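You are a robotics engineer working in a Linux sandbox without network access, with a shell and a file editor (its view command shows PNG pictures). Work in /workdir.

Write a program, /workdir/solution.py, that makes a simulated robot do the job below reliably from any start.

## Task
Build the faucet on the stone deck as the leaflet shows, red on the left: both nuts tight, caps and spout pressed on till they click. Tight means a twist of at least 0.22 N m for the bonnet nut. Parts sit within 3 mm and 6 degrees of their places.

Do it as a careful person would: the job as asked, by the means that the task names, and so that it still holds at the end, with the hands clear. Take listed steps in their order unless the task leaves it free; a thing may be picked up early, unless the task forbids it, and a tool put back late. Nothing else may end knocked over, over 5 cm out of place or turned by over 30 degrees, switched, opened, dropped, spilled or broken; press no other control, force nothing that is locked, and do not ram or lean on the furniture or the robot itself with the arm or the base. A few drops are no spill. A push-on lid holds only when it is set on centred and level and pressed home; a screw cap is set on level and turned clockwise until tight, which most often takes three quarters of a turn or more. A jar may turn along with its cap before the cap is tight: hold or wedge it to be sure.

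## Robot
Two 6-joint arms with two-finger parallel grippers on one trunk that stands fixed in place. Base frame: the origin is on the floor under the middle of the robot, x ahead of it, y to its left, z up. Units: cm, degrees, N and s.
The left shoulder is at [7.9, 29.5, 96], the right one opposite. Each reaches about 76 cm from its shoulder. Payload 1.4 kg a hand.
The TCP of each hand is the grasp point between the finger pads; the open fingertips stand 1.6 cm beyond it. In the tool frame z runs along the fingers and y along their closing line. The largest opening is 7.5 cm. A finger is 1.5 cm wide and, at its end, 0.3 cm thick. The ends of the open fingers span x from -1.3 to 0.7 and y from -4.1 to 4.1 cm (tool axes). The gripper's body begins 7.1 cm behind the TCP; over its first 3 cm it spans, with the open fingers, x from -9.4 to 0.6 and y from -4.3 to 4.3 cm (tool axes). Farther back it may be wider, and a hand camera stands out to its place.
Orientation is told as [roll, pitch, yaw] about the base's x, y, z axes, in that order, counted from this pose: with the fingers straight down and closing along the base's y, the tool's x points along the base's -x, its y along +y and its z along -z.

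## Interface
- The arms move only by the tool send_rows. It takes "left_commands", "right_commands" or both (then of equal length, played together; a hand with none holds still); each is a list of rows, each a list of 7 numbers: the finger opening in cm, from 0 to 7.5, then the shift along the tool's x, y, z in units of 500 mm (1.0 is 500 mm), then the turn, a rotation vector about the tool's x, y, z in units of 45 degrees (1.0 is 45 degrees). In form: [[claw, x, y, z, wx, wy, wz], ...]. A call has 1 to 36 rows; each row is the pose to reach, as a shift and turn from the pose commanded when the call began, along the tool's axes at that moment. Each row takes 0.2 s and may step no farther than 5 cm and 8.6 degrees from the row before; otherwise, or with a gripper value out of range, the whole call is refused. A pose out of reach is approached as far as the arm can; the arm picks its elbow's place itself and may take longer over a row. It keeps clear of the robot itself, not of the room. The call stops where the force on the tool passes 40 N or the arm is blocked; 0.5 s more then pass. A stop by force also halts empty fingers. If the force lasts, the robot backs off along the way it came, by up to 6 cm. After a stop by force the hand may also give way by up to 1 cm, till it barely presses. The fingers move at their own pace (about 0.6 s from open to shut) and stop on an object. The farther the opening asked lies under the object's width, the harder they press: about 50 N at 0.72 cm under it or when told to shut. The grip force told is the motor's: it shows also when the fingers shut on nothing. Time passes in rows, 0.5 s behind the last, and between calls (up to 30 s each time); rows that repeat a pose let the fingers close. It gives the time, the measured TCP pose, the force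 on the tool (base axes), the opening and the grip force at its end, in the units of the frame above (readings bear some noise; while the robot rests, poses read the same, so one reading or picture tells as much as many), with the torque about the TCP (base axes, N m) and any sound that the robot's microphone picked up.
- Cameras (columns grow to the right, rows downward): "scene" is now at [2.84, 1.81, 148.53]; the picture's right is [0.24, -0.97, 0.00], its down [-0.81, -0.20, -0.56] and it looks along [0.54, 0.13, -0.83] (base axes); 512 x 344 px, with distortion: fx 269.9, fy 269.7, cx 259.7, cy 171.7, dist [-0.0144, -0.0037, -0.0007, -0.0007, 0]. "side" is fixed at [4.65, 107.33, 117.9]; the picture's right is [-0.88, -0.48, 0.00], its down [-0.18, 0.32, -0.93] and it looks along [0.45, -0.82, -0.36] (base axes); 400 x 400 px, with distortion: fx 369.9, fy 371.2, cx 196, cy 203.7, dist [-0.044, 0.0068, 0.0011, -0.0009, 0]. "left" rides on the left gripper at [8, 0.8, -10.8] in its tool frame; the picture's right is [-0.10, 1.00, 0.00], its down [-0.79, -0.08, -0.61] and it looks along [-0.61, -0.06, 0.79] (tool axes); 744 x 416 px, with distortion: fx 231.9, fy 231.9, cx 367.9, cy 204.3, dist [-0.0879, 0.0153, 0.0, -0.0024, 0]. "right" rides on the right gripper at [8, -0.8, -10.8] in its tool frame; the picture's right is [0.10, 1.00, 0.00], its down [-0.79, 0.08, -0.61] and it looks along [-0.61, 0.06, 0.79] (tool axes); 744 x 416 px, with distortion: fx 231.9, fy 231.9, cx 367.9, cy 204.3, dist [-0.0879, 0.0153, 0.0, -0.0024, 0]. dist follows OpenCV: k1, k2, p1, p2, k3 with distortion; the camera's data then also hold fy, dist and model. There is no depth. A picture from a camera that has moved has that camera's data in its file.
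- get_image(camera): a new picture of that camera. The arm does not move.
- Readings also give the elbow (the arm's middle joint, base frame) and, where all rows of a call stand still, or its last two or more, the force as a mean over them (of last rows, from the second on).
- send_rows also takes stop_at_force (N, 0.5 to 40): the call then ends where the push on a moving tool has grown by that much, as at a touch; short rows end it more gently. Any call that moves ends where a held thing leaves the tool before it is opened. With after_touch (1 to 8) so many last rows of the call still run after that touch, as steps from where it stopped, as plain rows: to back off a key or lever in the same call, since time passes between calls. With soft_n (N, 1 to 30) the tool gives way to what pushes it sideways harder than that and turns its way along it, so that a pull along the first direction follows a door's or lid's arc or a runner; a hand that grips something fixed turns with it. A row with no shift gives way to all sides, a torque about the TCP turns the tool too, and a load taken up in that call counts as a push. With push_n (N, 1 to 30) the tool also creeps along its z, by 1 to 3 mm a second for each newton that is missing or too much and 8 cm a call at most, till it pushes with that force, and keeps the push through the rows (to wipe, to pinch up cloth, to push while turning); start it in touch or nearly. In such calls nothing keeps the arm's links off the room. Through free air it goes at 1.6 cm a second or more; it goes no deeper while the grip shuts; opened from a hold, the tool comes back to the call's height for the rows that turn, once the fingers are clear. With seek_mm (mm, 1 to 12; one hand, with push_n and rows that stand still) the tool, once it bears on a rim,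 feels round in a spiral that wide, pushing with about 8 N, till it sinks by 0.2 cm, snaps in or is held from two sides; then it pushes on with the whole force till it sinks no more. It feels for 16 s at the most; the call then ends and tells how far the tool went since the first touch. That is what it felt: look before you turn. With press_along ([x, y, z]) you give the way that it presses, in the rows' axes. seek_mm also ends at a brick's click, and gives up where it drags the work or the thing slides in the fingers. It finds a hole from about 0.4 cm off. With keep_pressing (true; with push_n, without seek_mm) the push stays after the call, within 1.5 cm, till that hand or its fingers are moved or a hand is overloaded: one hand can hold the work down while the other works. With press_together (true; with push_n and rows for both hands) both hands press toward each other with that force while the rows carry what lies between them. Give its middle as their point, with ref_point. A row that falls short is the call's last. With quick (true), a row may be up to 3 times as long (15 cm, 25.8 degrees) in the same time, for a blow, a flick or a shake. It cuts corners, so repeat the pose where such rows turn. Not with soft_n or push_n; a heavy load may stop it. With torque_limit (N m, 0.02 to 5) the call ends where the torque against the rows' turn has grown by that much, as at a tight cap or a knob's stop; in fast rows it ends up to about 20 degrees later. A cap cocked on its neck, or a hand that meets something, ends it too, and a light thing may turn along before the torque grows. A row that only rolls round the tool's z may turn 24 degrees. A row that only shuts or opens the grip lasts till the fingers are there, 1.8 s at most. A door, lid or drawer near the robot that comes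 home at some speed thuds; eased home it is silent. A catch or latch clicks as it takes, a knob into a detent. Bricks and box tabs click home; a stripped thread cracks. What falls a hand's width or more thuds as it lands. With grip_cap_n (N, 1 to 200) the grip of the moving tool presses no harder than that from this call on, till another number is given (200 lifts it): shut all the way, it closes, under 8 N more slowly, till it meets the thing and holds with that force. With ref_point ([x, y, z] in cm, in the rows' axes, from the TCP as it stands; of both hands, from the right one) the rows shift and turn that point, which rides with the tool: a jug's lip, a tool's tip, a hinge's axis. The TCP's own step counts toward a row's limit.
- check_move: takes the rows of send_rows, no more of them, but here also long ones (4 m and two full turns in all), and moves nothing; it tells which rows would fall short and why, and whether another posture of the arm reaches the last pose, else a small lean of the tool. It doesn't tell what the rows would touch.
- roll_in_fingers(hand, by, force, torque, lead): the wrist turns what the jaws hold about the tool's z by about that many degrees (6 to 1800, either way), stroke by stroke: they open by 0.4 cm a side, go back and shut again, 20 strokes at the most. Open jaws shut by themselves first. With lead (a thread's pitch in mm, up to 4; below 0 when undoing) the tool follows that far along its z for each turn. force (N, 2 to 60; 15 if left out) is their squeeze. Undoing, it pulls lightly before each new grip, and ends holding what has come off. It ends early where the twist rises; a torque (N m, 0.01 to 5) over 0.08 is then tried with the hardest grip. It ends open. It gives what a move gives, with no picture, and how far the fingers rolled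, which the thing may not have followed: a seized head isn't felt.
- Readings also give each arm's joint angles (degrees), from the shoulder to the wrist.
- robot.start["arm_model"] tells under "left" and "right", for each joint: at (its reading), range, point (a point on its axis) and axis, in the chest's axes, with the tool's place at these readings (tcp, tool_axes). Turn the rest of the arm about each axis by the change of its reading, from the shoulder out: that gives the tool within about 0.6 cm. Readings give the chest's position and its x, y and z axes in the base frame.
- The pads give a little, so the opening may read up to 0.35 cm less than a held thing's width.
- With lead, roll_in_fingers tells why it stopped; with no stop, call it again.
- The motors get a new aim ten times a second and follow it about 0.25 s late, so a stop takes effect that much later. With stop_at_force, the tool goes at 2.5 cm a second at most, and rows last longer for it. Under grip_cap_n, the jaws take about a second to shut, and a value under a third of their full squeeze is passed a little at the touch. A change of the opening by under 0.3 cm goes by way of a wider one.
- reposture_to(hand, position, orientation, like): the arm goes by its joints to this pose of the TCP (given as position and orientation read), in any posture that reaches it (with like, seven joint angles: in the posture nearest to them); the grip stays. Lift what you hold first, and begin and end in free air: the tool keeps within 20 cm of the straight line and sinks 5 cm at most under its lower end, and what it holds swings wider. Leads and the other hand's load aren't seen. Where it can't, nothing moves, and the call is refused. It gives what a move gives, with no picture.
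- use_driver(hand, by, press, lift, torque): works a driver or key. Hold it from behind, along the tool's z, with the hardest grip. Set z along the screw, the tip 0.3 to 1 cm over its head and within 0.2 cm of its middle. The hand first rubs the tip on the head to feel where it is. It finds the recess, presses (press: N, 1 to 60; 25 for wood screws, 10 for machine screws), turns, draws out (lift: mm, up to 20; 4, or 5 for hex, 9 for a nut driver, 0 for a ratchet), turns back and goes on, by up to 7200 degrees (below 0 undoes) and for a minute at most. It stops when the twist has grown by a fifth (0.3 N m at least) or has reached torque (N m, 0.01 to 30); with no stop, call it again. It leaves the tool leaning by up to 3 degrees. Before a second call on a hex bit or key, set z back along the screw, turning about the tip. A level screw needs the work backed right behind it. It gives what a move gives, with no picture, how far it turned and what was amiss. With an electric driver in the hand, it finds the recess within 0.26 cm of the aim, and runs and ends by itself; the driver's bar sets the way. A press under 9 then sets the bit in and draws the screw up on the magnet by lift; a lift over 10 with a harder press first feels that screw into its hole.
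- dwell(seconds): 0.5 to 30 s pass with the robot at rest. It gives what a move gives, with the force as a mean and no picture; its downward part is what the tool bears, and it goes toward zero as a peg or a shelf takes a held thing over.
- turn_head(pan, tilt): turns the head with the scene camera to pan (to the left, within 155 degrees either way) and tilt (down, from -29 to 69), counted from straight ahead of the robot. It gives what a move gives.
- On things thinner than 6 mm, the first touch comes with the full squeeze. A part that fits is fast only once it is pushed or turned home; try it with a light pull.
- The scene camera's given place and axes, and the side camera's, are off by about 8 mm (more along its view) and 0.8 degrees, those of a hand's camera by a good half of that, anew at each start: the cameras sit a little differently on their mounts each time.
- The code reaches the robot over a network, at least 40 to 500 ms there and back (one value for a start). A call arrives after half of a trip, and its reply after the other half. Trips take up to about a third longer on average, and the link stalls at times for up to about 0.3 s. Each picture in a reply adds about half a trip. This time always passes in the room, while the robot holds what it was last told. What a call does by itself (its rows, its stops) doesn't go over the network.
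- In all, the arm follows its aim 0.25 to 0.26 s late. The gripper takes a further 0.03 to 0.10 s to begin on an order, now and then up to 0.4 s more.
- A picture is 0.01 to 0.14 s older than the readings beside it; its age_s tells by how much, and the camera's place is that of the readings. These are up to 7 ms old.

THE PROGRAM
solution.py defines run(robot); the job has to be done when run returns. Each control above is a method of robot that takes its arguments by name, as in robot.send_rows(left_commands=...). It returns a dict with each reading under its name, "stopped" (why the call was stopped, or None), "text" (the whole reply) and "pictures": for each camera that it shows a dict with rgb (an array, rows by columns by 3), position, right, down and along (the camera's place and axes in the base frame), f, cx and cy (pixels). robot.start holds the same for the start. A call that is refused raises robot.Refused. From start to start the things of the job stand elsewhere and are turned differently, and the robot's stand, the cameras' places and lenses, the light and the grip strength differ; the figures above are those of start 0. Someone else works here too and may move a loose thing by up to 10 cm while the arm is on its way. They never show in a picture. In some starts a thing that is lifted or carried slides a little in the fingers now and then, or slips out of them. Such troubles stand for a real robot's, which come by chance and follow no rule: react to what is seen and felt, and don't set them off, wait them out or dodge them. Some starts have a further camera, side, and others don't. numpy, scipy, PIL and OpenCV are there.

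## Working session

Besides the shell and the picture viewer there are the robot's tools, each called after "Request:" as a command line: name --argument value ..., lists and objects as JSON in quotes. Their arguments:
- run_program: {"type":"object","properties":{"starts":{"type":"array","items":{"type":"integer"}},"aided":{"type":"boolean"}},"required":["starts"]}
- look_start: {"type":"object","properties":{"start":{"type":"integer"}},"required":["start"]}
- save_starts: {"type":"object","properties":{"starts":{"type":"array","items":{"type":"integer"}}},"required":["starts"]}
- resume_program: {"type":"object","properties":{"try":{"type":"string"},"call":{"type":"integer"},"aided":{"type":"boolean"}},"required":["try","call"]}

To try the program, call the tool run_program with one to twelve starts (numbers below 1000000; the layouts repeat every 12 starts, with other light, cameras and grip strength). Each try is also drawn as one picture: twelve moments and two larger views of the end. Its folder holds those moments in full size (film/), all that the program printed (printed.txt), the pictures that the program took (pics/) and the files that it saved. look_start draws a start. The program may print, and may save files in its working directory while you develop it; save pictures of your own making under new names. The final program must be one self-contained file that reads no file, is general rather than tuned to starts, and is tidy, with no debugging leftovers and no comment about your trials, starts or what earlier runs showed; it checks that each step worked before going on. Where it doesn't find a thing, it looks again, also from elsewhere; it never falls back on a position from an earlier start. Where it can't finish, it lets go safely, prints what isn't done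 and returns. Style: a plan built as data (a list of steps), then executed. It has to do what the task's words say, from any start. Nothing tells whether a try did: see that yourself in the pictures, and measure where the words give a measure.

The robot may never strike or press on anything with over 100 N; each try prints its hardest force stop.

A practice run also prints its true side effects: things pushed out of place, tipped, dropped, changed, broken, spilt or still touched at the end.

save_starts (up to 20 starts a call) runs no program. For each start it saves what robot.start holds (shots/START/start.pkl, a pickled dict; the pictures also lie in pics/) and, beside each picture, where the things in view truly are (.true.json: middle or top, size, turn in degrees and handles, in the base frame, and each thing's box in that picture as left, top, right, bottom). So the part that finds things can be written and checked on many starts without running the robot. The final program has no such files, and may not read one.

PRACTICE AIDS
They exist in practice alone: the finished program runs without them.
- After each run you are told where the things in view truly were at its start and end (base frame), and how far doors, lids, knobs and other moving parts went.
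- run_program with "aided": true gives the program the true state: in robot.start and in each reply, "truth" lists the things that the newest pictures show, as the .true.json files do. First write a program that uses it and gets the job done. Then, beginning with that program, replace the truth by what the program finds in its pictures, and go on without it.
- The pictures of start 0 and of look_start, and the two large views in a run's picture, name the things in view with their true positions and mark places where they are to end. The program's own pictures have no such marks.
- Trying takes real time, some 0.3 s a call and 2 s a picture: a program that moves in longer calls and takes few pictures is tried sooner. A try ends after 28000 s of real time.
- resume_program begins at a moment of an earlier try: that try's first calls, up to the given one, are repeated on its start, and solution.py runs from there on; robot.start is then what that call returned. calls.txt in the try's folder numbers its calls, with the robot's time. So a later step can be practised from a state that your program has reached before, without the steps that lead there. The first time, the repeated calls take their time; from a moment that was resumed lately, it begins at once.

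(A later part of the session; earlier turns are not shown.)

```bash
cd /workdir; cat src/80_scene.py src/30_things.py
```

```text
# ----------------------------------------------------------------------------------------------
# The scene: where the things are, and how pictures tell it.
# ----------------------------------------------------------------------------------------------

class Thing:
    """Its pose in the belief is given from its holder: an arm, another thing, or (None) the floor.
    rest is its pose over the floor that it last rested on. Without one, it is as it was laid out."""

    def __init__(self, kind, rest=None):
        self.kind, self.holder = kind, None
        self.rest, self.on_stand = (frame(Z * kind.raised), True) if rest is None else (rest, False)

    @property
    def shape(self):
        return self.kind.shape + self.kind.stand if self.on_stand else self.kind.shape

    @property
    def fallen(self):
        return self.rest[2, 2] < 0.9

    @property
    def lying(self):
        return abs(self.rest[2, 2]) < 0.9

    @property
    def fitted(self):
        return isinstance(self.holder, Thing)


@dataclass(eq=False)
class Shot:
    """A view with the arm that took it (None for the head), as that arm then stood."""
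    view: View
    arm: Arm = None
    q: np.ndarray = None
    gap: float = 0.0


def grid(lo, hi, gap):
    """Points all over a rectangle of the bench."""
    return np.stack(np.meshgrid(*(np.arange(a, b, gap) for a, b in zip(lo, hi)), [BENCH_Z]), axis=-1)[:, :, 0]


WORK_AREA = (20, -60), (86, 84)


class Scene:
    def __init__(self):
        self.deck, self.trays, self.rings = Thing(DECK), [Thing(TRAY), Thing(TRAY)], [Thing(RING), Thing(RING)]
        self.parts = [Thing(kind) for kind in PARTS]
        self.things = [self.deck, *self.trays, *self.rings, *self.parts]
        self.belief = Belief([(side, name) for side in SIDES for name in Arm.UNKNOWNS] + ["head", *self.things])
        self.empty_stands, self.last_seen, self.letdowns = Shape(), {}, []

    def known(self, things=None):
        return [thing for thing in (self.things if things is None else things) if thing in self.belief.poses]

    def base(self, holder):
        if holder is None:
            return self.belief.fixed(np.eye(4))
        return holder.hand() if isinstance(holder, Arm) else self.estimate(holder)

    def estimate(self, thing):
        return self.base(thing.holder) @ self.belief.frame(thing)

    def pose(self, thing):
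        pose = self.belief.poses[thing]
        return pose if thing.holder is None else self.base(thing.holder).pose @ pose

    def foot(self, thing):
        return self.pose(thing)[:3, 3]

    def hand_over(self, thing, holder, noise):
        """From now on the thing moves with this holder."""
        self.belief.assign(thing, self.base(holder).inverse() @ self.estimate(thing), noise)
        thing.holder = holder

    def forget(self, thing):
        self.last_seen[thing] = self.foot(thing)
        thing.holder = None
        del self.belief.poses[thing]

    def give_up(self, thing):
        """The thing is not where it was believed to be."""
        self.letdowns.append((thing.kind, self.pose(thing)))
        self.forget(thing)

    def distrust(self, kind, pose):
        """How often such a thing was sought in vain in this pose."""
        return sum(other is kind and norm((pose - tried)[:3, 3]) < 1 and pose[:3, 2] @ tried[:3, 2] > 0.8
                   for other, tried in self.letdowns)

    def floor(self, points, slab=True):
        """The height of the bench, tray or slab under each point."""
        heights = np.full(np.shape(points)[:-1], BENCH_Z)
        for thing in self.known(self.trays + [self.deck] * slab):
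            half, top = (SLAB_HALF, SLAB_TOP) if thing is self.deck else (TRAY_HALF, TRAY_FLOOR)
            within = (abs(apply(inverse(self.pose(thing)), points)[..., :2]) < half).all(-1)
            heights = np.where(within, BENCH_Z + top, heights)
        return heights

    def room(self, feet, others):
        """How much free space there is round things that stand at these feet."""
        rooms = [np.min([shape.distance(feet + Z * height) for height in (0.3, 2.0, 5.0)], axis=0)
                 for shape in (Shape(others.cones), others)]
        return np.where(feet[..., 2] > BENCH_Z + SLAB_TOP / 2, *rooms)

    def solids(self, without=(), keep=lambda thing, foot: True):
        poses = {thing: self.pose(thing) for thing in self.known() if thing not in without}
        return joined([self.empty_stands] + [thing.shape.moved(pose) for thing, pose in poses.items() if keep(thing, pose[:3, 3])])

    def camera(self, shot):
        """The shot's camera as now believed. The view is put there."""
        mount = self.belief.frame((shot.arm.side, "mount") if shot.arm else "head")
        camera = shot.arm.hand(shot.q) @ mount if shot.arm else mount
        shot.view.pose = camera.pose
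        return camera

    def blind(self, shot):
        return (fingers(shot.gap) + PALM).moved(shot.arm.hand(shot.q).pose) if shot.arm else Shape()

    def screens(self, shot, point, without):
        """What may hide a thing at this point from the shot."""
        ray = point - shot.view.eye

        def in_the_way(thing, foot):
            along = np.clip((foot - shot.view.eye) @ ray / (ray @ ray), 0, 1)
            return thing is self.deck or thing.kind is not TRAY and (
                without is self.deck or norm(foot - shot.view.eye - along * ray) < 6 + thing.kind.height)

        return self.blind(shot) + self.solids([without], in_the_way)

    def calibrate(self, shot):
        """The fingers' outline tells how the camera sits on the hand."""
        mount, view = self.belief.frame((shot.arm.side, "mount")), shot.view
        view.pose = mount.pose
        H = -mount.about(view.eye)
        before = H @ self.belief.cov @ H.T + spread(0.02, 0.05)
        match = locate(view, fingers(shot.gap), np.eye(4), before, view.eye)
        if match.score > 0.5:
            self.belief.learn(H, before, step_between(np.eye(4), match.pose, view.eye), match.spread)

    def match(self, shot, thing, estimate, extra=0.0, heeded=FAST_PAINTS):
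        """Look for the thing near this estimate. Gives the match and what it would teach the belief."""
        camera, kind = self.camera(shot), thing.kind
        pivot = apply(estimate.pose, Z * kind.height / 2)
        H = estimate.about(pivot) - camera.about(pivot)
        ray = pivot - shot.view.eye
        shift, tilt = ((0.001, 0.001, 0.002), 0.1) if kind is DECK else ((0.002, 0.002, 0.012), 1.0)
        before = H @ self.belief.cov @ H.T + spread(np.array(shift) * norm(ray), tilt, turn_onto(Z, ray)) + extra
        match = locate(shot.view, thing.shape, estimate.pose, before, pivot, self.screens(shot, pivot, thing), heeded)
        return match, (H, before, step_between(estimate.pose, match.pose, pivot), match.spread)

    def observe(self, shot, thing, upset=None, heeded=FAST_PAINTS):
        """Mend the belief from a shot. Tells whether the thing was there, or None if it is out of sight.
        upset is the covariance of a shift that the thing may or may not have made since it was last seen."""
        match, lesson = self.match(shot, thing, self.estimate(thing), heeded=heeded)
        if match.share < (0.12 if thing is self.deck else 0.25):
            return None
        least = thing.kind.faint * (0.8 if thing.holder else 1.0)
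        if upset is not None and match.score < 1.8 * thing.kind.faint:
            self.belief.blur(thing, upset)
            other, other_lesson = self.match(shot, thing, self.estimate(thing))
            if other.score > max(match.score + 0.06, least, 0.8 * thing.kind.plain * thing.kind.large):
                match, lesson = other, other_lesson
            else:
                self.belief.blur(thing, -upset)
        if match.score > least:
            self.belief.learn(*lesson)
        return match.score > least

    def pinch(self, thing, arm, pad):
        """The arm's fingers have shut on the thing at its point pad: that lies midway between them, and its axis along them."""
        self.hand_over(thing, arm, spread((0.07, 0.3, 0.07), 1.5) + spread(0, (0, 0, 3), inverse(arm.hand().pose)[:3, :3]))
        held = self.belief.frame(thing)
        point, axis = apply(held.pose, pad), held.pose[:3, 2]
        H = np.array([held.about(point)[1], cross(axis, Y) @ held.about(point)[3:]])
        before = H @ self.belief.cov @ H.T + np.diag([0.02, 0.5]) ** 2
        self.belief.learn(H, before, -np.array([point[1], math.degrees(axis[1])]), np.zeros((2, 2)))

    def likeness(self, shot, thing, spots):
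        """How much the shot looks like the thing resting at each spot, and at what yaw."""
        self.camera(shot)
        kind, long = thing.kind, thing.kind.large or thing.lying and thing.kind.height > 7
        view, middle = shot.view.halved() if long else shot.view, apply(thing.rest, Z * kind.height / 2)
        near = np.flatnonzero(view.shows(spots + middle) & (norm(spots - view.eye) < (62 if shot.arm else 150)))
        uv = view.project(spots[near] + middle)
        _, tiles = np.unique(uv // (20 if long else 40) @ (1, 1000), return_inverse=True)
        period = 360 if thing.lying else kind.period or 1
        yaws = np.arange(0, period, 5 if kind.large else 10 if long or kind is HANDLE else 30)
        scores = np.zeros((len(spots), len(yaws)), np.float32)
        for inside in (tiles == tile for tile in range(tiles.max(initial=-1) + 1)):
            anchor = spots[near[inside]].mean(0)
            slides = uv[inside] - view.project(anchor + middle)
            reach = np.ceil(abs(slides).max(0)).astype(int) + 1
            for i, yaw in enumerate(yaws):
                sketch = Sketch(view, thing.shape.moved(upright(anchor, yaw) @ thing.rest))
                if len(sketch.points) < 8 or sketch.share < 0.5:
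                    break
                table = cv2.GaussianBlur(sketch.scores(view, np.eye(4), reach), (0, 0), 0.6)
                scores[near[inside], i] = sample(table, (slides + reach)[None])[0]
                if scores[near[inside]].max() < 0.08:
                    break
        return scores.max(1), yaws[scores.argmax(1)]

    def suggestions(self, shots, thing, area, count):
        """The poses on the bench where the shots agree best that the thing rests."""
        kind = thing.kind
        spots = grid(*area, 0.7 if kind.large else 0.3)
        size, spots = spots.shape[:2], spots.reshape(-1, 3)
        spots[:, 2] = self.floor_for(thing, spots)
        scores, yaws = map(np.array, zip(*(self.likeness(shot, thing, spots) for shot in shots)))
        nearby = np.array([cv2.dilate(score.reshape(size), np.ones((5, 5))).ravel() for score in scores])
        agreed, poses = nearby.max(0) * 0.3 + np.sort(nearby, axis=0)[-2:].mean(0) * 0.7, []
        while len(poses) < count and agreed.max() > 0.15:
            gaps = norm(spots - spots[agreed.argmax()])
            agreed[gaps < kind.radius + 1] = 0
            shot, i = np.unravel_index((scores * (gaps < 1.5)).argmax(), scores.shape)
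            flips = [upright(spots[i], yaws[shot, i] + flip) @ thing.rest for flip in (0, 180)]
            if self.is_free(thing, flips[0]):
                poses += flips[:1 + (kind is DECK or thing.lying)]
        return poses

    def floor_for(self, thing, points):
        return BENCH_Z if thing.kind.large else self.floor(points)

    def is_free(self, thing, pose):
        """Whether nothing else is known to be there."""
        if thing.kind is TRAY:
            return all(norm(self.foot(tray) - pose[:3, 3]) > 20 for tray in self.known(self.trays))
        if thing.lying:
            return np.mean(self.solids().distance(apply(pose, thing.shape.skin)) < 0.02) < 0.25
        others = self.solids(keep=lambda other, _: other.kind is not TRAY)
        return self.room((pose @ inverse(thing.rest))[:3, 3], others) > 0.6 * thing.kind.radius

    def resting(self, thing, shift):
        """How unsure the pose of a thing is that was found on the bench."""
        if thing.kind.large:
            return spread((shift, shift, 0.05), (0.15, 0.15, 5))
        if thing.lying:
            return spread((shift, shift, 0.2), (3, 3, 10))
        return spread((shift, shift, 0.12), (3, 3, 10) if thing.kind is HANDLE else (1, 1, 12))

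    def ranges(self, shots, point):
        """The shots that show the point, the nearest first, each with its distance."""
        ranges = {shot: norm(self.camera(shot).pose[:3, 3] - point) for shot in shots}
        return {shot: ranges[shot] for shot in sorted(shots, key=ranges.get) if shot.view.shows(point, 10)}

    def weigh(self, thing, pose, shots):
        """How well the nearest shots bear out that the thing rests about there, and where just."""
        doubt, merits, weights = self.resting(thing, 0.8), [], []
        for shot, distance in self.ranges(shots, apply(pose, Z * thing.kind.height / 2)).items():
            if len(merits) < 3:
                match, _ = self.match(shot, thing, self.belief.fixed(pose), doubt, PAINTS)
                if match.share > 0.4:
                    merits.append(match.score / thing.kind.plain)
                    weights.append(match.share ** 2 / distance ** 3)
                    if merits[-1] > 0.45:
                        pose, doubt = match.pose, match.spread + self.resting(thing, 0.2) * 0.3
        return np.average(merits, weights=weights) if merits else 0.0, pose

    def guises(self, thing):
        """The thing in each way that it may be resting now."""
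        if thing not in self.last_seen:
            return [Thing(thing.kind)]
        on_stand = thing.on_stand and len(thing.kind.stand.cones) > 0
        return [Thing(thing.kind)] * on_stand + [Thing(thing.kind, rest) for rest in thing.kind.rests]

    def find(self, things, shots, area=WORK_AREA):
        """Look for things whose places are unknown. Tells whether all were found."""
        missing = {kind: [thing for thing in things if thing.kind is kind and thing not in self.belief.poses]
                   for kind in (thing.kind for thing in things)}
        offers = []
        for kind, alike in missing.items():
            for guise in max(map(self.guises, alike), key=len, default=()):
                count = len(alike) + (10 if guise.lying or kind is HANDLE else 3)
                for pose in self.suggestions(shots[:1] if kind.large else shots, guise, area, count):
                    merit, pose = self.weigh(guise, pose, shots)
                    if merit > (0.45 if guise.fallen else 0.6):
                        offers.append((merit - 0.05 * guise.fallen - 0.2 * self.distrust(kind, pose), guise, pose))
        for _, guise, pose in sorted(offers, key=lambda offer: -offer[0]):
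            if missing[guise.kind] and self.is_free(guise, pose):
                thing = missing[guise.kind].pop(0)
                thing.rest, thing.on_stand = guise.rest, guise.on_stand
                self.settle(thing, pose)
                for shot in shots if guise.kind.large else list(self.ranges(shots, pose[:3, 3]))[:3]:
                    self.observe(shot, thing, heeded=PAINTS)
        return not any(missing.values())

    def settle(self, thing, pose):
        """The thing rests on the floor, in about this pose."""
        under = pose @ inverse(thing.rest)
        spot = under[:3, 3] * (1, 1, 0)
        thing.holder, pose = None, upright(spot + Z * self.floor_for(thing, spot), heading(under[:3, 0])) @ thing.rest
        self.belief.assign(thing, self.belief.fixed(pose), self.resting(thing, 2.0 if thing is self.deck else 0.6))


# ----------------------------------------------------------------------------------------------
# The things of the job. Each stands on its own origin with its axis along z.
# The deck's x runs to its back, its y to its left as seen from the front.
# ----------------------------------------------------------------------------------------------

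BENCH_Z = 74.0
SLAB_HALF, SLAB_TOP = np.array([6.45, 15.95]), 6.6
POSTS = {"hot": (-1.0, 10.2), "cold": (-1.0, -10.2), "shank": (-1.0, 0.0), "guide": (3.8, 0.0)}
TRAY_HALF, TRAY_FLOOR, TRAY_RIM = np.array([16.0, 11.85]), 0.4, 1.0


def on_post(post, height):
    return frame((*POSTS[post], SLAB_TOP + height))


def deck():
    valve = lathe((0, 2.1, 1.4, 1.4, BRASS, "fh", 1.0))
    return (box((*-SLAB_HALF, SLAB_TOP - 1.9), (*SLAB_HALF, SLAB_TOP - 0.05), shown=True) + painted(SLAB_HALF, SLAB_TOP, WHITE)
            + box((-6, 11.5, 0), (6, 15.5, 4.6)) + box((-6, -15.5, 0), (6, -11.5, 4.6))
            + valve.moved(on_post("hot", 0)) + valve.moved(on_post("cold", 0))
            + lathe((0, 5.55, 0.8, 0.8, BRASS, "f"), (5.55, 5.8, 0.8, 0.55, BARE, "h")).moved(on_post("shank", 0))
            + lathe((0, 3.1, 0.83, 0.83, BARE, "fh")).moved(on_post("guide", 0)))


def tray():
    """Only its rim: the floor counts as a part of the bench."""
    rims = []
    for yaw, (ahead, aside) in zip((0, 90, 180, 270), [TRAY_HALF, TRAY_HALF[::-1]] * 2):
        corners = list(itertools.product((ahead - 0.35, ahead), (0.5 - aside, aside - 0.5), (0, TRAY_RIM)))
        rims.append(block(apply(upright((0, 0, 0), yaw), corners), [(4, 6), (5, 7)]))
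    return joined(rims) + painted(TRAY_HALF, TRAY_FLOOR, SKY)


def cartridge(colour):
    return lathe((0, 0.45, 0.98, 0.98, BARE, "f"), (0.45, 2.14, 0.98, 0.98, BARE, "f"), (2.14, 2.38, 1.31, 1.31, BARE, "fh"),
                 (2.38, 4.8, 0.8, 0.8, colour, "fh"), (4.8, 7.72, 0.43, 0.43, BRASS, "h"))


def index_cap(colour):
    return lathe((0, 0.85, 1.095, 1.095, BARE, "f"), (0.85, 1.2, 1.095, 1.095, BARE, "f"), (1.2, 1.46, 1.095, 0.89, colour, "h"))


def cross_handle():
    arm = lathe((1.0, 2.9, 0.49, 0.49, BARE, ""), (2.9, 3.23, 0.68, 0.68, BARE, "f"), (3.23, 3.36, 0.68, 0.57, BARE, "h"))
    arm = arm.moved(frame(Z * 1.35, turn(Y * 90))) + Shape(marks=[(x, 0, 2.18 if x < 1 else 1.85, WHITE) for x in (0.8, 1.8, 2.5)])
    return lathe((0, 2.17, 1.16, 1.16, STEEL, "fh", 0.44)) + joined([arm.moved(upright(0, yaw)) for yaw in (0, 90, 180, 270)])


SPOUT_ARC = 4.17
AT_OUTLET = frame((-2 * SPOUT_ARC, 0, 0))


def spout():
    arc = [(SPOUT_ARC * (math.cos(a) - 1), 0, 8.77 + SPOUT_ARC * math.sin(a)) for a in np.linspace(0, np.pi, 11)]
    return (lathe((0, 3.9, 1.41, 1.41, BARE, "fh")) + tube([(0, 0, 3.9)] + arc, 1.06)
            + lathe((7.3, 8.9, 1.12, 1.12, BARE, "fh")).moved(AT_OUTLET))


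@dataclass(frozen=True)
class Grip:
    """The fingers close across a part's axis, leaning from it."""
    tip: float  # how high over its foot their tips go
    width: float
    cost: float = 0.0  # how much less sure this is than the part's best grip
    spins: tuple = ()  # the only ways that the hand may be turned about the part's axis
    short: float = 0.0  # how far short of that axis the pads close
    lean: float = 0.0
    bite: float = 0.0  # for a fallen part: how far the tips pass its axis, which they do at the height tip

    @property
    def opening(self):
        return min(self.width + 1.8, FULLY_OPEN)

    @cached_property
    def pose(self):
        R = leaning(0, self.lean)
        if self.bite:
            return frame(Z * self.tip - R @ (FINGER_END - Z * self.bite), R)
        return frame((-self.short, 0, self.tip + (R @ (PAD - FINGERTIP))[2]) - R @ PAD, R)


UPRIGHT = np.eye(4)


def upside_down(height):
    return frame(Z * height, turn(X * 180))


def on_its_side(middle, radius, slope=0.0, spin=0.0):
    return frame(Z * radius, turn(Y * (90 - slope))) @ upright(-Z * middle, spin)


@dataclass(frozen=True, eq=False)
class Kind:
    name: str
    shape: Shape
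    height: float
    radius: float
    plain: float  # how well its shape matches a clear picture of it, with all its paints
    faint: float  # the least match that tells it from the background, with its fast paints alone
    grips: tuple = ()
    period: float = 0.0  # the turn that leaves it looking the same, or 0 if it is round
    stand: Shape = Shape()  # what it rests on or in till it is first taken
    raised: float = 0.0  # how high that stand holds it
    squeeze: float = 200.0  # the hardest grip that it takes, in N
    hollow: bool = False  # whether a fingertip finds a hold in its top
    rests: tuple = (UPRIGHT,)  # its poses over a floor that it has fallen on
    waists: tuple = ()  # where it can be gripped then
    tilts: tuple = ()  # tilts from which it drops back on its foot

    @property
    def large(self):
        return self.radius > 5


SQUARELY = 0, 90, 180, 270
DECK = Kind("deck", deck(), 12.4, 6.5, 0.75, 0.42, period=360)
TRAY = Kind("tray", tray(), TRAY_RIM, 11.0, 0.7, 0.35, period=180)
RING = Kind("empty holder", lathe((0, 1.0, 1.6, 1.6, DARK, "fh", 1.09)), 1.0, 1.6, 0.8, 0.45)
RED_CARTRIDGE = Kind("red cartridge", cartridge(RED), 7.72, 1.3, 0.58, 0.38, (Grip(2.8, 1.6), Grip(5.4, 0.86, 1.5)),
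                     rests=(UPRIGHT, on_its_side(3.86, 1.55, 8.5), on_its_side(3.86, 1.06, -9.3)),
                     waists=(Grip(3.8, 1.6), Grip(6.3, 0.86, 1.0)))
BLUE_CARTRIDGE = replace(RED_CARTRIDGE, name="blue cartridge", shape=cartridge(BLUE))
NUT = Kind("bonnet nut", lathe((0, 1.78, 1.845, 1.845, BRASS, "fh", 0.89)), 1.78, 1.85, 0.8, 0.45,
           (Grip(0.45, 3.65), Grip(0.85, 3.65, 2.0)), hollow=True,
           rests=(UPRIGHT, on_its_side(0.89, 1.845)), waists=(Grip(0.89, 3.65),), tilts=(22, 42))
TALL_BASE = Kind("tall base", lathe((0, 1.15, 2.72, 2.37, BARE, "f"), (1.15, 3.28, 2.37, 2.37, BARE, "h"),
                                    (3.28, 4.68, 2.37, 1.36, STEEL, "h", 0.89)), 4.68, 2.72, 0.8, 0.34,
                 (Grip(1.35, 4.74), Grip(2.3, 4.74, 1.5), Grip(2.3, 4.74, 3.0, short=0.5)), hollow=True,
                 rests=(UPRIGHT, on_its_side(2.34, 2.46, -6), upside_down(4.68)), waists=(Grip(2.3, 4.74),), tilts=(18, 32))
HANDLE = Kind("cross handle", cross_handle(), 2.17, 2.4, 0.5, 0.24,
              (Grip(0.45, 6.72, 0.0, SQUARELY), Grip(1.15, 6.72, 3.0, SQUARELY)), period=90,
              rests=(UPRIGHT, upside_down(2.17)), waists=(Grip(1.35, 6.72, 0.0, SQUARELY),), tilts=(45, 65))
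RED_CAP = Kind("red index cap", index_cap(RED), 1.46, 1.1, 0.75, 0.43, (Grip(0.35, 2.19), Grip(0.72, 2.19, 3.0)),
               rests=(UPRIGHT, on_its_side(0.73, 1.095), upside_down(1.46)), waists=(Grip(0.7, 2.19),), tilts=(20, 38))
BLUE_CAP = replace(RED_CAP, name="blue index cap", shape=index_cap(BLUE))
GASKET = Kind("gasket", lathe((0, 0.5, 2.75, 2.75, DARK, "fh", 0.835)), 0.5, 2.75, 0.8, 0.42,
              (Grip(-0.45, 5.45), Grip(0.02, 5.45, 5.0)),
              stand=lathe((-0.9, 0, 2.0, 2.0, BARE, "")), raised=0.9, squeeze=12.0)
LOW_BASE = Kind("low base", lathe((0, 1.2, 2.69, 2.69, BARE, "fh"), (1.2, 2.1, 2.69, 1.79, STEEL, "h", 0.83)),
                2.1, 2.69, 0.8, 0.34, (Grip(0.3, 5.3), Grip(0.72, 5.3, 3.0), Grip(0.6, 5.3, 4.5, short=0.45)), hollow=True,
                rests=(UPRIGHT, on_its_side(1.05, 2.69), upside_down(2.1)), waists=(Grip(0.6, 5.3),), tilts=(35, 60))
ROD = Kind("lift rod", lathe((0, 9.4, 0.3, 0.3, BARE, "h")), 9.4, 1.16, 0.8, 0.38, (Grip(4.5, 0.6), Grip(6.5, 0.6, 0.3)),
           stand=lathe((0, 2.5, 1.16, 1.16, DARK, "fh")),
           rests=(on_its_side(4.7, 0.3),), waists=(Grip(5.6, 0.6), Grip(7.6, 0.6, 0.3)))
ROD_CAP = Kind("white rod cap", lathe((0, 1.04, 0.78, 0.78, BARE, "f"), (1.04, 1.98, 0.87, 0.87, WHITE, "f"),
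                                      (1.98, 2.2, 0.87, 0.55, WHITE, "h")), 2.2, 0.87, 0.68, 0.23, (Grip(0.75, 1.7),),
               rests=(UPRIGHT, on_its_side(1.1, 0.87, 3)), waists=(Grip(1.4, 1.7),), tilts=(14, 25))
SPOUT = Kind("spout", spout(), 14.0, 1.41, 0.8, 0.35,
             (Grip(4.2, 2.12), Grip(8.8, 2.12, 0.5, (0,), 0.15), Grip(8.8, 2.12, 0.5, (180,), -0.15),
              Grip(10.6, 2.12, 2.0, (0,), 1.1), Grip(10.6, 2.12, 2.0, (180,), -1.1)), period=360,
             stand=lathe((0, 7.3, 1.0, 1.0, DARK, "f")).moved(AT_OUTLET),
             rests=(on_its_side(7, 1.3, -2, 90), on_its_side(7, 1.3, -2, -90)), waists=(Grip(5.8, 2.12), Grip(8.0, 2.12)))
PARTS = (RED_CARTRIDGE, BLUE_CARTRIDGE, NUT, NUT, TALL_BASE, TALL_BASE, HANDLE, HANDLE, RED_CAP, BLUE_CAP,
         GASKET, LOW_BASE, ROD, ROD_CAP, SPOUT)
```

```bash
cd /workdir; cat dev/spy.py dev/y2.py dev/build.sh; cat dev/m1.py; cat dev/g3.py dev/g1.py dev/k6.py
```

```text
import pickle, time, os, io, traceback
np.set_printoptions(precision=2, suppress=True, linewidth=250)
TRUE_NAME = {'deck': 'faucet deck', 'tall base': 'tall handle base', 'gasket': 'spout gasket', 'low base': 'low spout base', 'spout': 'gooseneck spout'}
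RESUME = None
ONLY = None
_print = print
def print(*a):
    with open("trace.txt", "a") as f: _print(*a, file=f)


class Spy:
    def __init__(self, robot):
        self._r, self.start, self.Refused, self.calls, self.truth, self.time, self.log, self.looks = robot, robot.start, robot.Refused, 0, None, 0, [], []
    def __getattr__(self, name):
        if name.startswith("__"): raise AttributeError(name)
        f = getattr(self._r, name)
        def call(**kw):
            self.calls += 1
            try: r = f(**kw)
            except self.Refused as e: print(f"    [{self.calls}] REFUSED {name}: {e}"[:200]); raise
            self.time = r.get("time", self.time)
            if name == "get_image": self.truth, self.pic = r.get("truth"), r["pictures"][kw["camera"]]
            else:
                self.last = r
                ex = [l for l in r["text"].split("\n") if l and not l.startswith(("left", "right", "chest", "head", "time", "stops so"))]
                if ex: print(f"    [{self.calls}]", " | ".join(ex)[:260])
            return r
        return call


def true_of(w, thing):
    sc = w.scene; c = apply(sc.pose(thing), (-4.05 if thing.kind is SPOUT else 0, 0, thing.kind.height / 2))
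    ts = [t for t in w.robot.truth or [] if t["name"] == TRUE_NAME.get(thing.kind.name, thing.kind.name)]
    return (min(ts, key=lambda t: norm(np.array(t["centre"]) - c)) if ts else None), c


def gauge(w):
    t, c = true_of(w, w.scene.deck)
    if t: w.true_deck = upright((*t["centre"][:2], 74), t["yaw"] + 90)
    return w.true_deck @ inverse(w.scene.pose(w.scene.deck)) if hasattr(w, "true_deck") else np.eye(4)


def tell(w, thing):
    t, c = true_of(w, thing)
    if not t: return "(no truth)"
    G = gauge(w); e = apply(G, c) - t["centre"]; s = f"err {e} tilt {t['tilt']}/{angle_between(w.scene.pose(thing)[:3, 2], Z):.0f}"
    if thing.kind.period: s += f" yawerr {wrap(heading((G @ w.scene.pose(thing))[:3, 0]) - t['yaw'] - 90, thing.kind.period):.0f}"
    if thing.holder is not None and hasattr(w, "true_deck"):
        s += f" deckpos {apply(inverse(w.true_deck), t['centre'])[:2]} foot {t['foot_top_z'][0] - 74 - SLAB_TOP:.1f}"
        if thing.kind.period: s += f" yaw {wrap(t['yaw'] + 90 - heading(w.true_deck[:3, 0]), thing.kind.period):.0f}"
    return s


def patch(cls, name):
    def deco(f):
        old = getattr(cls, name)
        setattr(cls, name, lambda self, *a, **k: f(old, self, *a, **k))
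    return deco

SCORES = []
@patch(Scene, "match")
def _(old, self, shot, thing, *a, **k):
    r = old(self, shot, thing, *a, **k); SCORES.append((thing, r[0].score, r[0].share)); return r


class Keeper(pickle.Pickler):
    def persistent_id(self, obj):
        if isinstance(obj, Spy): return "robot"
        if isinstance(obj, (type, Kind)) and getattr(obj, "__module__", "") == Kind.__module__ or isinstance(obj, Kind):
            for k, v in globals().items():
                if v is obj: return k

def dumps(obj):
    f = io.BytesIO(); Keeper(f).dump(obj); return f.getvalue()

def loads(data, robot=None):
    u = pickle.Unpickler(io.BytesIO(data)); u.persistent_load = lambda k: robot if k == "robot" else globals()[k]; return u.load()


@patch(Worker, "look")
def _(old, self, arm, *things):
    SCORES.clear(); view = arm.look()
    os.makedirs("looks", exist_ok=True)
    pic = dict(self.robot.pic); pic["rgb"] = cv2.imencode(".png", pic["rgb"][..., ::-1])[1]
    leg, self.leg = self.leg, None
    open(f"looks/{self.robot.calls:04d}.pkl", "wb").write(dumps(dict(pic=pic, worker=self, side=arm.side, things=things, truth=self.robot.truth)))
    self.leg = leg; arm.look = lambda: view; SEEN.clear()
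    try: shot = old(self, arm, *things)
    finally: del arm.look
    if things:
        main = things[-1]; sc = lambda t: "/".join(f"{s:.2f}"[1:] for th, s, sh in SCORES if th is t)
        print(f"    look[{self.robot.calls}]", " ".join(f"{''.join(x[0] for x in t.kind.name.split())}:{'FT'[int(SEEN[t])]}{sc(t)}" for t in things if SEEN.get(t) is not None), tell(self, main) if self.scene.known([main]) else "")
    return shot

SEEN = {}
@patch(Scene, "observe")
def _(old, self, shot, thing, *a, **k):
    SEEN[thing] = old(self, shot, thing, *a, **k); return SEEN[thing]

@patch(Fitter, "search")
def _(old, self, thing, post):
    n = self.robot.calls
    try: old(self, thing, post)
    finally:
        ts = [(t["centre"], t["tilt"]) for t in self.robot.truth or [] if t["name"] == TRUE_NAME.get(thing.kind.name, thing.kind.name)]
        print(f"  searched[{n}] {thing.kind.name}: truth {ts}", (self.scene.foot(thing), "fitted" * thing.fitted, tell(self, thing)) if self.scene.known([thing]) else "NOT FOUND")

@patch(Worker, "drag")
def _(old, self, thing, hook, slide):
    print(f"  drag {thing.kind.name} at {self.scene.foot(thing)} {hook} {slide}"); return old(self, thing, hook, slide)

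DROPS = {}
@patch(Worker, "pick_up")
def _(old, self, thing, hold):
    old(self, thing, hold); arm = thing.holder; start = int(os.getcwd().split("start")[-1])
    for drop in DROPS.get(start, []):
        if drop[0] is thing.kind:
            DROPS[start].remove(drop); print("  FORCED DROP", drop[1:])
            hand = arm.hand().pose; spot = min(free_spots(self.scene, thing), key=lambda p: norm(p - hand[:3, 3]) + 50 * (p[2] > 78) * (len(drop) < 4))
            goal = swung(hand, turn(hand[:3, 1] * drop[2]), hand[:3, 3]); goal[:3, 3] = spot + Z * drop[1]
            self.travel(arm, within_reach(arm.side, goal, 2)); arm.grip(7.5); self.checked(arm, arm.grip(0.0))

def hold_text(h, T):
    H = h.hand(T); return f"{h.side} lean {h.grip.lean} tip {h.grip.tip}{f' bite {h.grip.bite}' * bool(h.grip.bite)} off {wrap(hand_yaw(H) - heading(outward(h.side, T[:3, 3]))):.0f} spare {solve(h.side, H)[1]:.1f}{' head-on' * h.head_on}"

@patch(Worker, "approach")
def _(old, self, thing, hold):
    print(f"  approach {thing.kind.name} at {self.scene.foot(thing)}", hold_text(hold, self.scene.pose(thing))); return old(self, thing, hold)

@patch(Worker, "creep")
def _(old, self, arm, miss, way, backs):
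    n = self.robot.calls; old(self, arm, miss, way, backs); print(f"    crept in {self.robot.calls - n}, miss", miss() + way * backs[-1])

@patch(Worker, "shut")
def _(old, self, arm, thing):
    try: old(self, arm, thing)
    finally: print(f"    shut gap {arm.gap} force {self.robot.last[arm.side + '_gripper_force']}")

@patch(Worker, "set_down")
def _(old, self, arm, hold, pose, rest):
    print(f"  set_down at {pose[:3, 3]} tilt {angle_between(pose[:3, 2], Z):.0f}", hold_text(hold, pose)); return old(self, arm, hold, pose, rest)

@patch(Fitter, "insert")
def _(old, self, arm, hold, post):
    print(f"  insert", hold_text(hold, self.on_axis(self.held(arm).kind, post, SEATS[self.held(arm).kind].height))); return old(self, arm, hold, post)

@patch(Fitter, "slip_on")
def _(old, self, arm, hold, post):
    print(f"  slip_on", hold_text(hold, self.on_axis(self.held(arm).kind, post, SEATS[self.held(arm).kind].height))); return old(self, arm, hold, post)

@patch(Arm, "align")
def _(old, self, goal, pivot, rise, *a, **o):
    before = step_between(self.hand().pose, goal, pivot); r = old(self, goal, pivot, rise, *a, **o)
    print(f"    align[{self.robot.calls}] {o.get('push_n', '')} rise {rise:.2f} {before[:2]}{before[3:].round(0)} -> {step_between(self.hand().pose, goal, pivot).round(1)} F {self.force}")
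    return r

@patch(Fitter, "swing")
def _(old, self, arm, pose, angle, **o):
    r = old(self, arm, pose, angle, **o)
    if o: print(f"    swung to {wrap(hand_yaw(arm.hand().pose) - hand_yaw(self.holds[arm].hand(pose))):.0f} of {angle:.0f} F {arm.force} T {arm.torque} gap {arm.gap}")
    return r

@patch(Arm, "press")
def _(old, self, force, rows, *a, **o):
    r = old(self, force, rows, *a, **o); w = self.robot.worker; th = w.held(self)
    print(f"    press[{self.robot.calls}] {force} {o or ''} F {self.force} gap {self.gap}", "foot", apply(inverse(w.scene.pose(w.scene.deck)), w.scene.foot(th)) - Z * SLAB_TOP if th else "")
    return r

@patch(Arm, "play")
def _(old, self, aims, **o):
    lost = self.aim_lost; r = old(self, aims, **o)
    self.robot.log.append(dict(call=self.robot.calls, side=self.side, aim=aims[-1], lost=lost, read=self.read, F=self.force, T=self.torque, gap=self.gap, o=o, n=len(aims), stopped=r, t=self.robot.time))
    return r

@patch(Worker, "survey")
def _(old, self, things):
    try: old(self, things)
    finally:
        sc = self.scene; print("  surveyed, missing:", [t.kind.name for t in sc.things if not sc.known([t])])
        if self.robot.truth and sc.known([sc.deck]):
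            G = gauge(self); print("  off:", [(t.kind.name, round(norm(apply(G, c) - tr["centre"]), 1)) for t in sc.known(sc.parts) for tr, c in [true_of(self, t)] if tr and norm(apply(G, c) - tr["centre"]) > 0.7])


def checkpoint(fitter, index):
    fitter.leg = None; open(f"state_{index}.pkl", "wb").write(dumps((fitter, fitter.robot.calls))); pickle.dump(fitter.robot.log, open("moves.pkl", "wb"))


def run(robot):
    spy = Spy(robot); first = 0; start = int(os.getcwd().split("start")[-1])
    if RESUME:
        fitter, spy.calls = loads(open(f"/workdir/runs/{RESUME[0]}/state_{RESUME[1]}.pkl", "rb").read(), spy); first = RESUME[1]
    else: fitter = Fitter(spy)
    spy.worker = fitter; failed = []
    try:
        for index, step in enumerate(PLAN):
            if index < first or ONLY and not ONLY(start, index, step): continue
            checkpoint(fitter, index); print(f"STEP {index} {describe(step)} call {spy.calls} t {spy.time} cpu {time.process_time():.0f}")
            if step[1:] and step[1:] in [PLAN[i][1:] for i in failed]: continue
            try: ok = carry_out(fitter, step)
            except Exception: print(traceback.format_exc()); ok = False
            if not ok:
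                failed.append(index); print("FAILED", index)
                if len(failed) > 2 or index == 0: break
                with contextlib.suppress(Mishap): fitter.recover()
                if not carry_out(fitter, ("stand_clear",)): break
        carry_out(fitter, ("stand_clear",))
    except Exception: print(traceback.format_exc()); failed.append("crash")
    with contextlib.suppress(Exception): print("CLICKED", [p for p in POSTS if fitter.clicked(p)])
    checkpoint(fitter, "end"); print("END", failed, f"calls {spy.calls} t {spy.time} cpu {time.process_time():.0f}"); _print("END", failed, f"calls {spy.calls} t {spy.time} cpu {time.process_time():.0f}")

ONLY = lambda start, index, step: index == 0 or 27 <= index <= 36 or index in (39, 42, 43)
#!/bin/bash
# usage: dev/build.sh extra.py ...   -> solution.py
cd /workdir && cat src/*.py "$@" > solution.py && python3 -m py_compile solution.py && wc -l solution.py
from p1 import *
class Mock:
    class Refused(Exception): pass
    def __init__(s,n):
        s.start=pickle.load(open(f'/workdir/shots/{n}/start.pkl','rb')); s.r=dict(s.start); s.t=0; s.calls=0; s.pics=0; s.turned=0; s.minspare=9; s.room=(9,)
    def send_rows(s,left_commands=None,right_commands=None,**o):
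        side='left' if left_commands else 'right'; rows=left_commands or right_commands; arm=s.w.arms[side]; prev=np.eye(4); s.calls+=1
        assert 1<=len(rows)<=36
        for r in rows:
            T=frame(np.array(r[1:4])*50,turn(np.array(r[4:])*45)); st=step_between(prev,T,prev[:3,3]); prev=T
            assert norm(st[:3])<=5 and norm(st[3:])<=8.6,st
            q,sp=solve(side,arm.aim@T); s.minspare=min(s.minspare,sp)
            assert ((q>JOINT_RANGE[:,0])&(q<JOINT_RANGE[:,1])).all(),q
        P=arm.aim@T; text=''; stopped=None; th=s.w.held(arm)
        if 'push_n' in o and s.w.holds and not (th and s.w.leg.stop):
            if th: P=shifted(P,Z*(SEATS[th.kind].height+th.kind.raised-s.w.on_deck(th)[0]))
            text='heard: snap'*(o['push_n']>7.5 and (not th or bool(SEATS[th.kind].click_forces)) and s.clicky)
        s.r[side+'_ft_torque']=[0,0,0]
        if 'torque_limit' in o:
            s.turned+=1
            if s.turned%9==0 and o['torque_limit']<0.2: s.r[side+'_ft_torque']=[0,0,0.7]
        s.r[side+'_position']=P[:3,3]; s.r[side+'_orientation']=Rotation.from_matrix(P[:3,:3]@FINGERS_DOWN).as_euler('xyz',degrees=True)
        s.r[side+'_finger_gap']=rows[-1][0] or (s.w.holds[arm].grip.width-0.1 if arm in s.w.holds else 0); s.t+=0.2*len(rows)+0.8
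        return dict(s.r,text=text,stopped=stopped,time=s.t)
    def reposture_to(s,**k): s.t+=1; s.calls+=1; return dict(s.r,text='')
def look(self,arm,*things):
    self.robot.pics+=1
Worker.look=look; Worker.study=lambda *a:None; Scene.calibrate=lambda *a:None
def forget(self,thing): self.last_seen[thing]=self.foot(thing); self.kept=self.pose(thing); thing.holder=None; del self.belief.poses[thing]
Scene.forget=forget
def search(self,thing,post): self.scene.belief.assign(thing,self.scene.belief.fixed(self.scene.kept),spread(.1,.1))
Fitter.search=search
LOG=[]
def wrapm(cls,name,f):
    old=getattr(cls,name); setattr(cls,name,lambda self,*a:(LOG.append(f(self,*a)),old(self,*a))[1])
ab=lambda t:''.join(w[0] for w in t.kind.name.split())
wrapm(Worker,'drag',lambda w,t,h,s:f'{ab(t)} drag {h.side[0]}{h.lean}/{h.roll} {s[:2].round()}')
wrapm(Worker,'set_down',lambda w,a,h,p,r:f'{ab(w.held(a))} relay({w.leg.cost:.0f})')
wrapm(Fitter,'swing',lambda *a:'') if 0 else 0
_pw=plan_watch
def pw(o,side,points):
    r=_pw(o,side,points); e=[points[0]-(p@CAMERA_MOUNT[side])[:3,3] for p in r]; LOG.append('watch '+side[0]+' '+' '.join(f'{norm(v):.0f}@{heading(v):.0f}/{np.degrees(np.arcsin(-v[2]/norm(v))):.0f}' for v in e)); return r
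import lib; lib.plan_watch=pw
wrapm(Fitter,'slip_on',lambda w,a,h,p:f'spout {h.grip.tip} {desc(h,w.on_axis(SPOUT,p,2.7))}')
def mock(seed):
    n=seed%12; rb=Mock(n); f=Fitter(rb); rb.w=f; sc,put=true_scene(n); t0=time.process_time(); rng=np.random.default_rng(seed); k=seed>=12
    G=upright(k*rng.normal(0,1,3)*(.6,.6,0),k*rng.normal(0,1.0)); own=lambda:upright(k*rng.normal(0,1,3)*(.15,.15,.07),k*rng.normal(0,1))
    for a,b in zip(sc.things,f.scene.things):
        if sc.known([a]): f.scene.belief.assign(b,f.scene.belief.fixed(G@sc.pose(a)@own()),spread(0.1,0.1))
    for pan,los in ROUNDS:
        for side in SIDES:
            for b,r,l in los[side]: f.travel(f.employ(side),within_reach(side,polar(side,b,r,98,l)))
    for step in PLAN[1:]+[("stand_clear",)]:
        rb.clicky=len(step)>1 and bool(SEATS[step[1]].click_forces)
        if not carry_out(f,step):
            th=f.part(*step[1:]); f.mount(th,step[2],0,0); f.holds.clear()
    print(seed,n,f'calls {rb.calls} pics {rb.pics} t {rb.t:.0f} cpu {time.process_time()-t0:.0f} minspare {rb.minspare:.2f}','; '.join(LOG),flush=True); LOG.clear(); return f
if __name__=='__main__':
    for n in map(int,sys.argv[1:]): mock(n)
from lk import *
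def show(run,c,zoom=3,half=(62,60),dots=True):
    d=look(run,c); v=d['shot'].view; w=d['worker']; sc=w.scene
    things=sc.known(d['things']); main=things[-1]
    for t in things: sc.observe(d['shot'],t,upset=w.upset(t))
    sc.camera(d['shot']); P=[]
    for t in things[::-1]:
        T=sc.pose(t); P.append(pts(v,t.shape,T,sc.screens(d['shot'],T[:3,3],t)))
    u=v.project(apply(sc.pose(main),Z*main.kind.height*0.3))
    return overlay(v,P if dots else [],zoom,box=np.r_[u-half,u+half],label=f'{run[-2:]}:{c}')
if __name__=='__main__':
    ims=[show(f'{sys.argv[1]}_start{a.split(":")[0]}',int(a.split(':')[1])) for a in sys.argv[2:]]
    cv2.imwrite('/tmp/a.png',tile(ims,1500))
from lib import *
run,a,b=sys.argv[1],int(sys.argv[2]),int(sys.argv[3])
for m in pickle.load(open(f'../runs/{run}/moves.pkl','rb')):
    if a<=m['call']<=b:
        s=m['side']; qa,sa=solve(s,m['aim']); qr,sr=solve(s,m['read'])
        print(m['call'],s[0],m['n'],'aim',m['aim'][:3,3].round(1),'d',(m['read']-m['aim'])[:3,3].round(1),'q',qa.round(0),'dq',(qr-qa).round(1),f'sp {sa:.1f}/{sr:.1f}','F',m['F'],m['gap'],m['o'] or '', (m['stopped'] or '')[:50])
from lk import *
def moves(run,names=('bonnet nut','blue index cap','gooseneck spout','spout gasket','red index cap','faucet deck')):
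    last={}
    for f in sorted(glob.glob(f'/workdir/runs/{run}/looks/*.pkl')):
        d=loads(open(f,'rb').read())
        for t in d['truth'] or []:
            if t['name'] in names:
                c=np.array(t['centre']); key=(t['name'],c[1]>20)
                if key in last and norm(c-last[key][0])>0.25 and c[2]<82 and last[key][0][2]<82 and abs(c[2]-last[key][0][2])<0.6: print(run,last[key][1],'->',f[-8:-4],t['name'],(c-last[key][0]).round(1),[x.kind.name for x in d['things']][-1:],d['side'])
                last[key]=c,f[-8:-4]
for r in sys.argv[1:]: moves(r)
```

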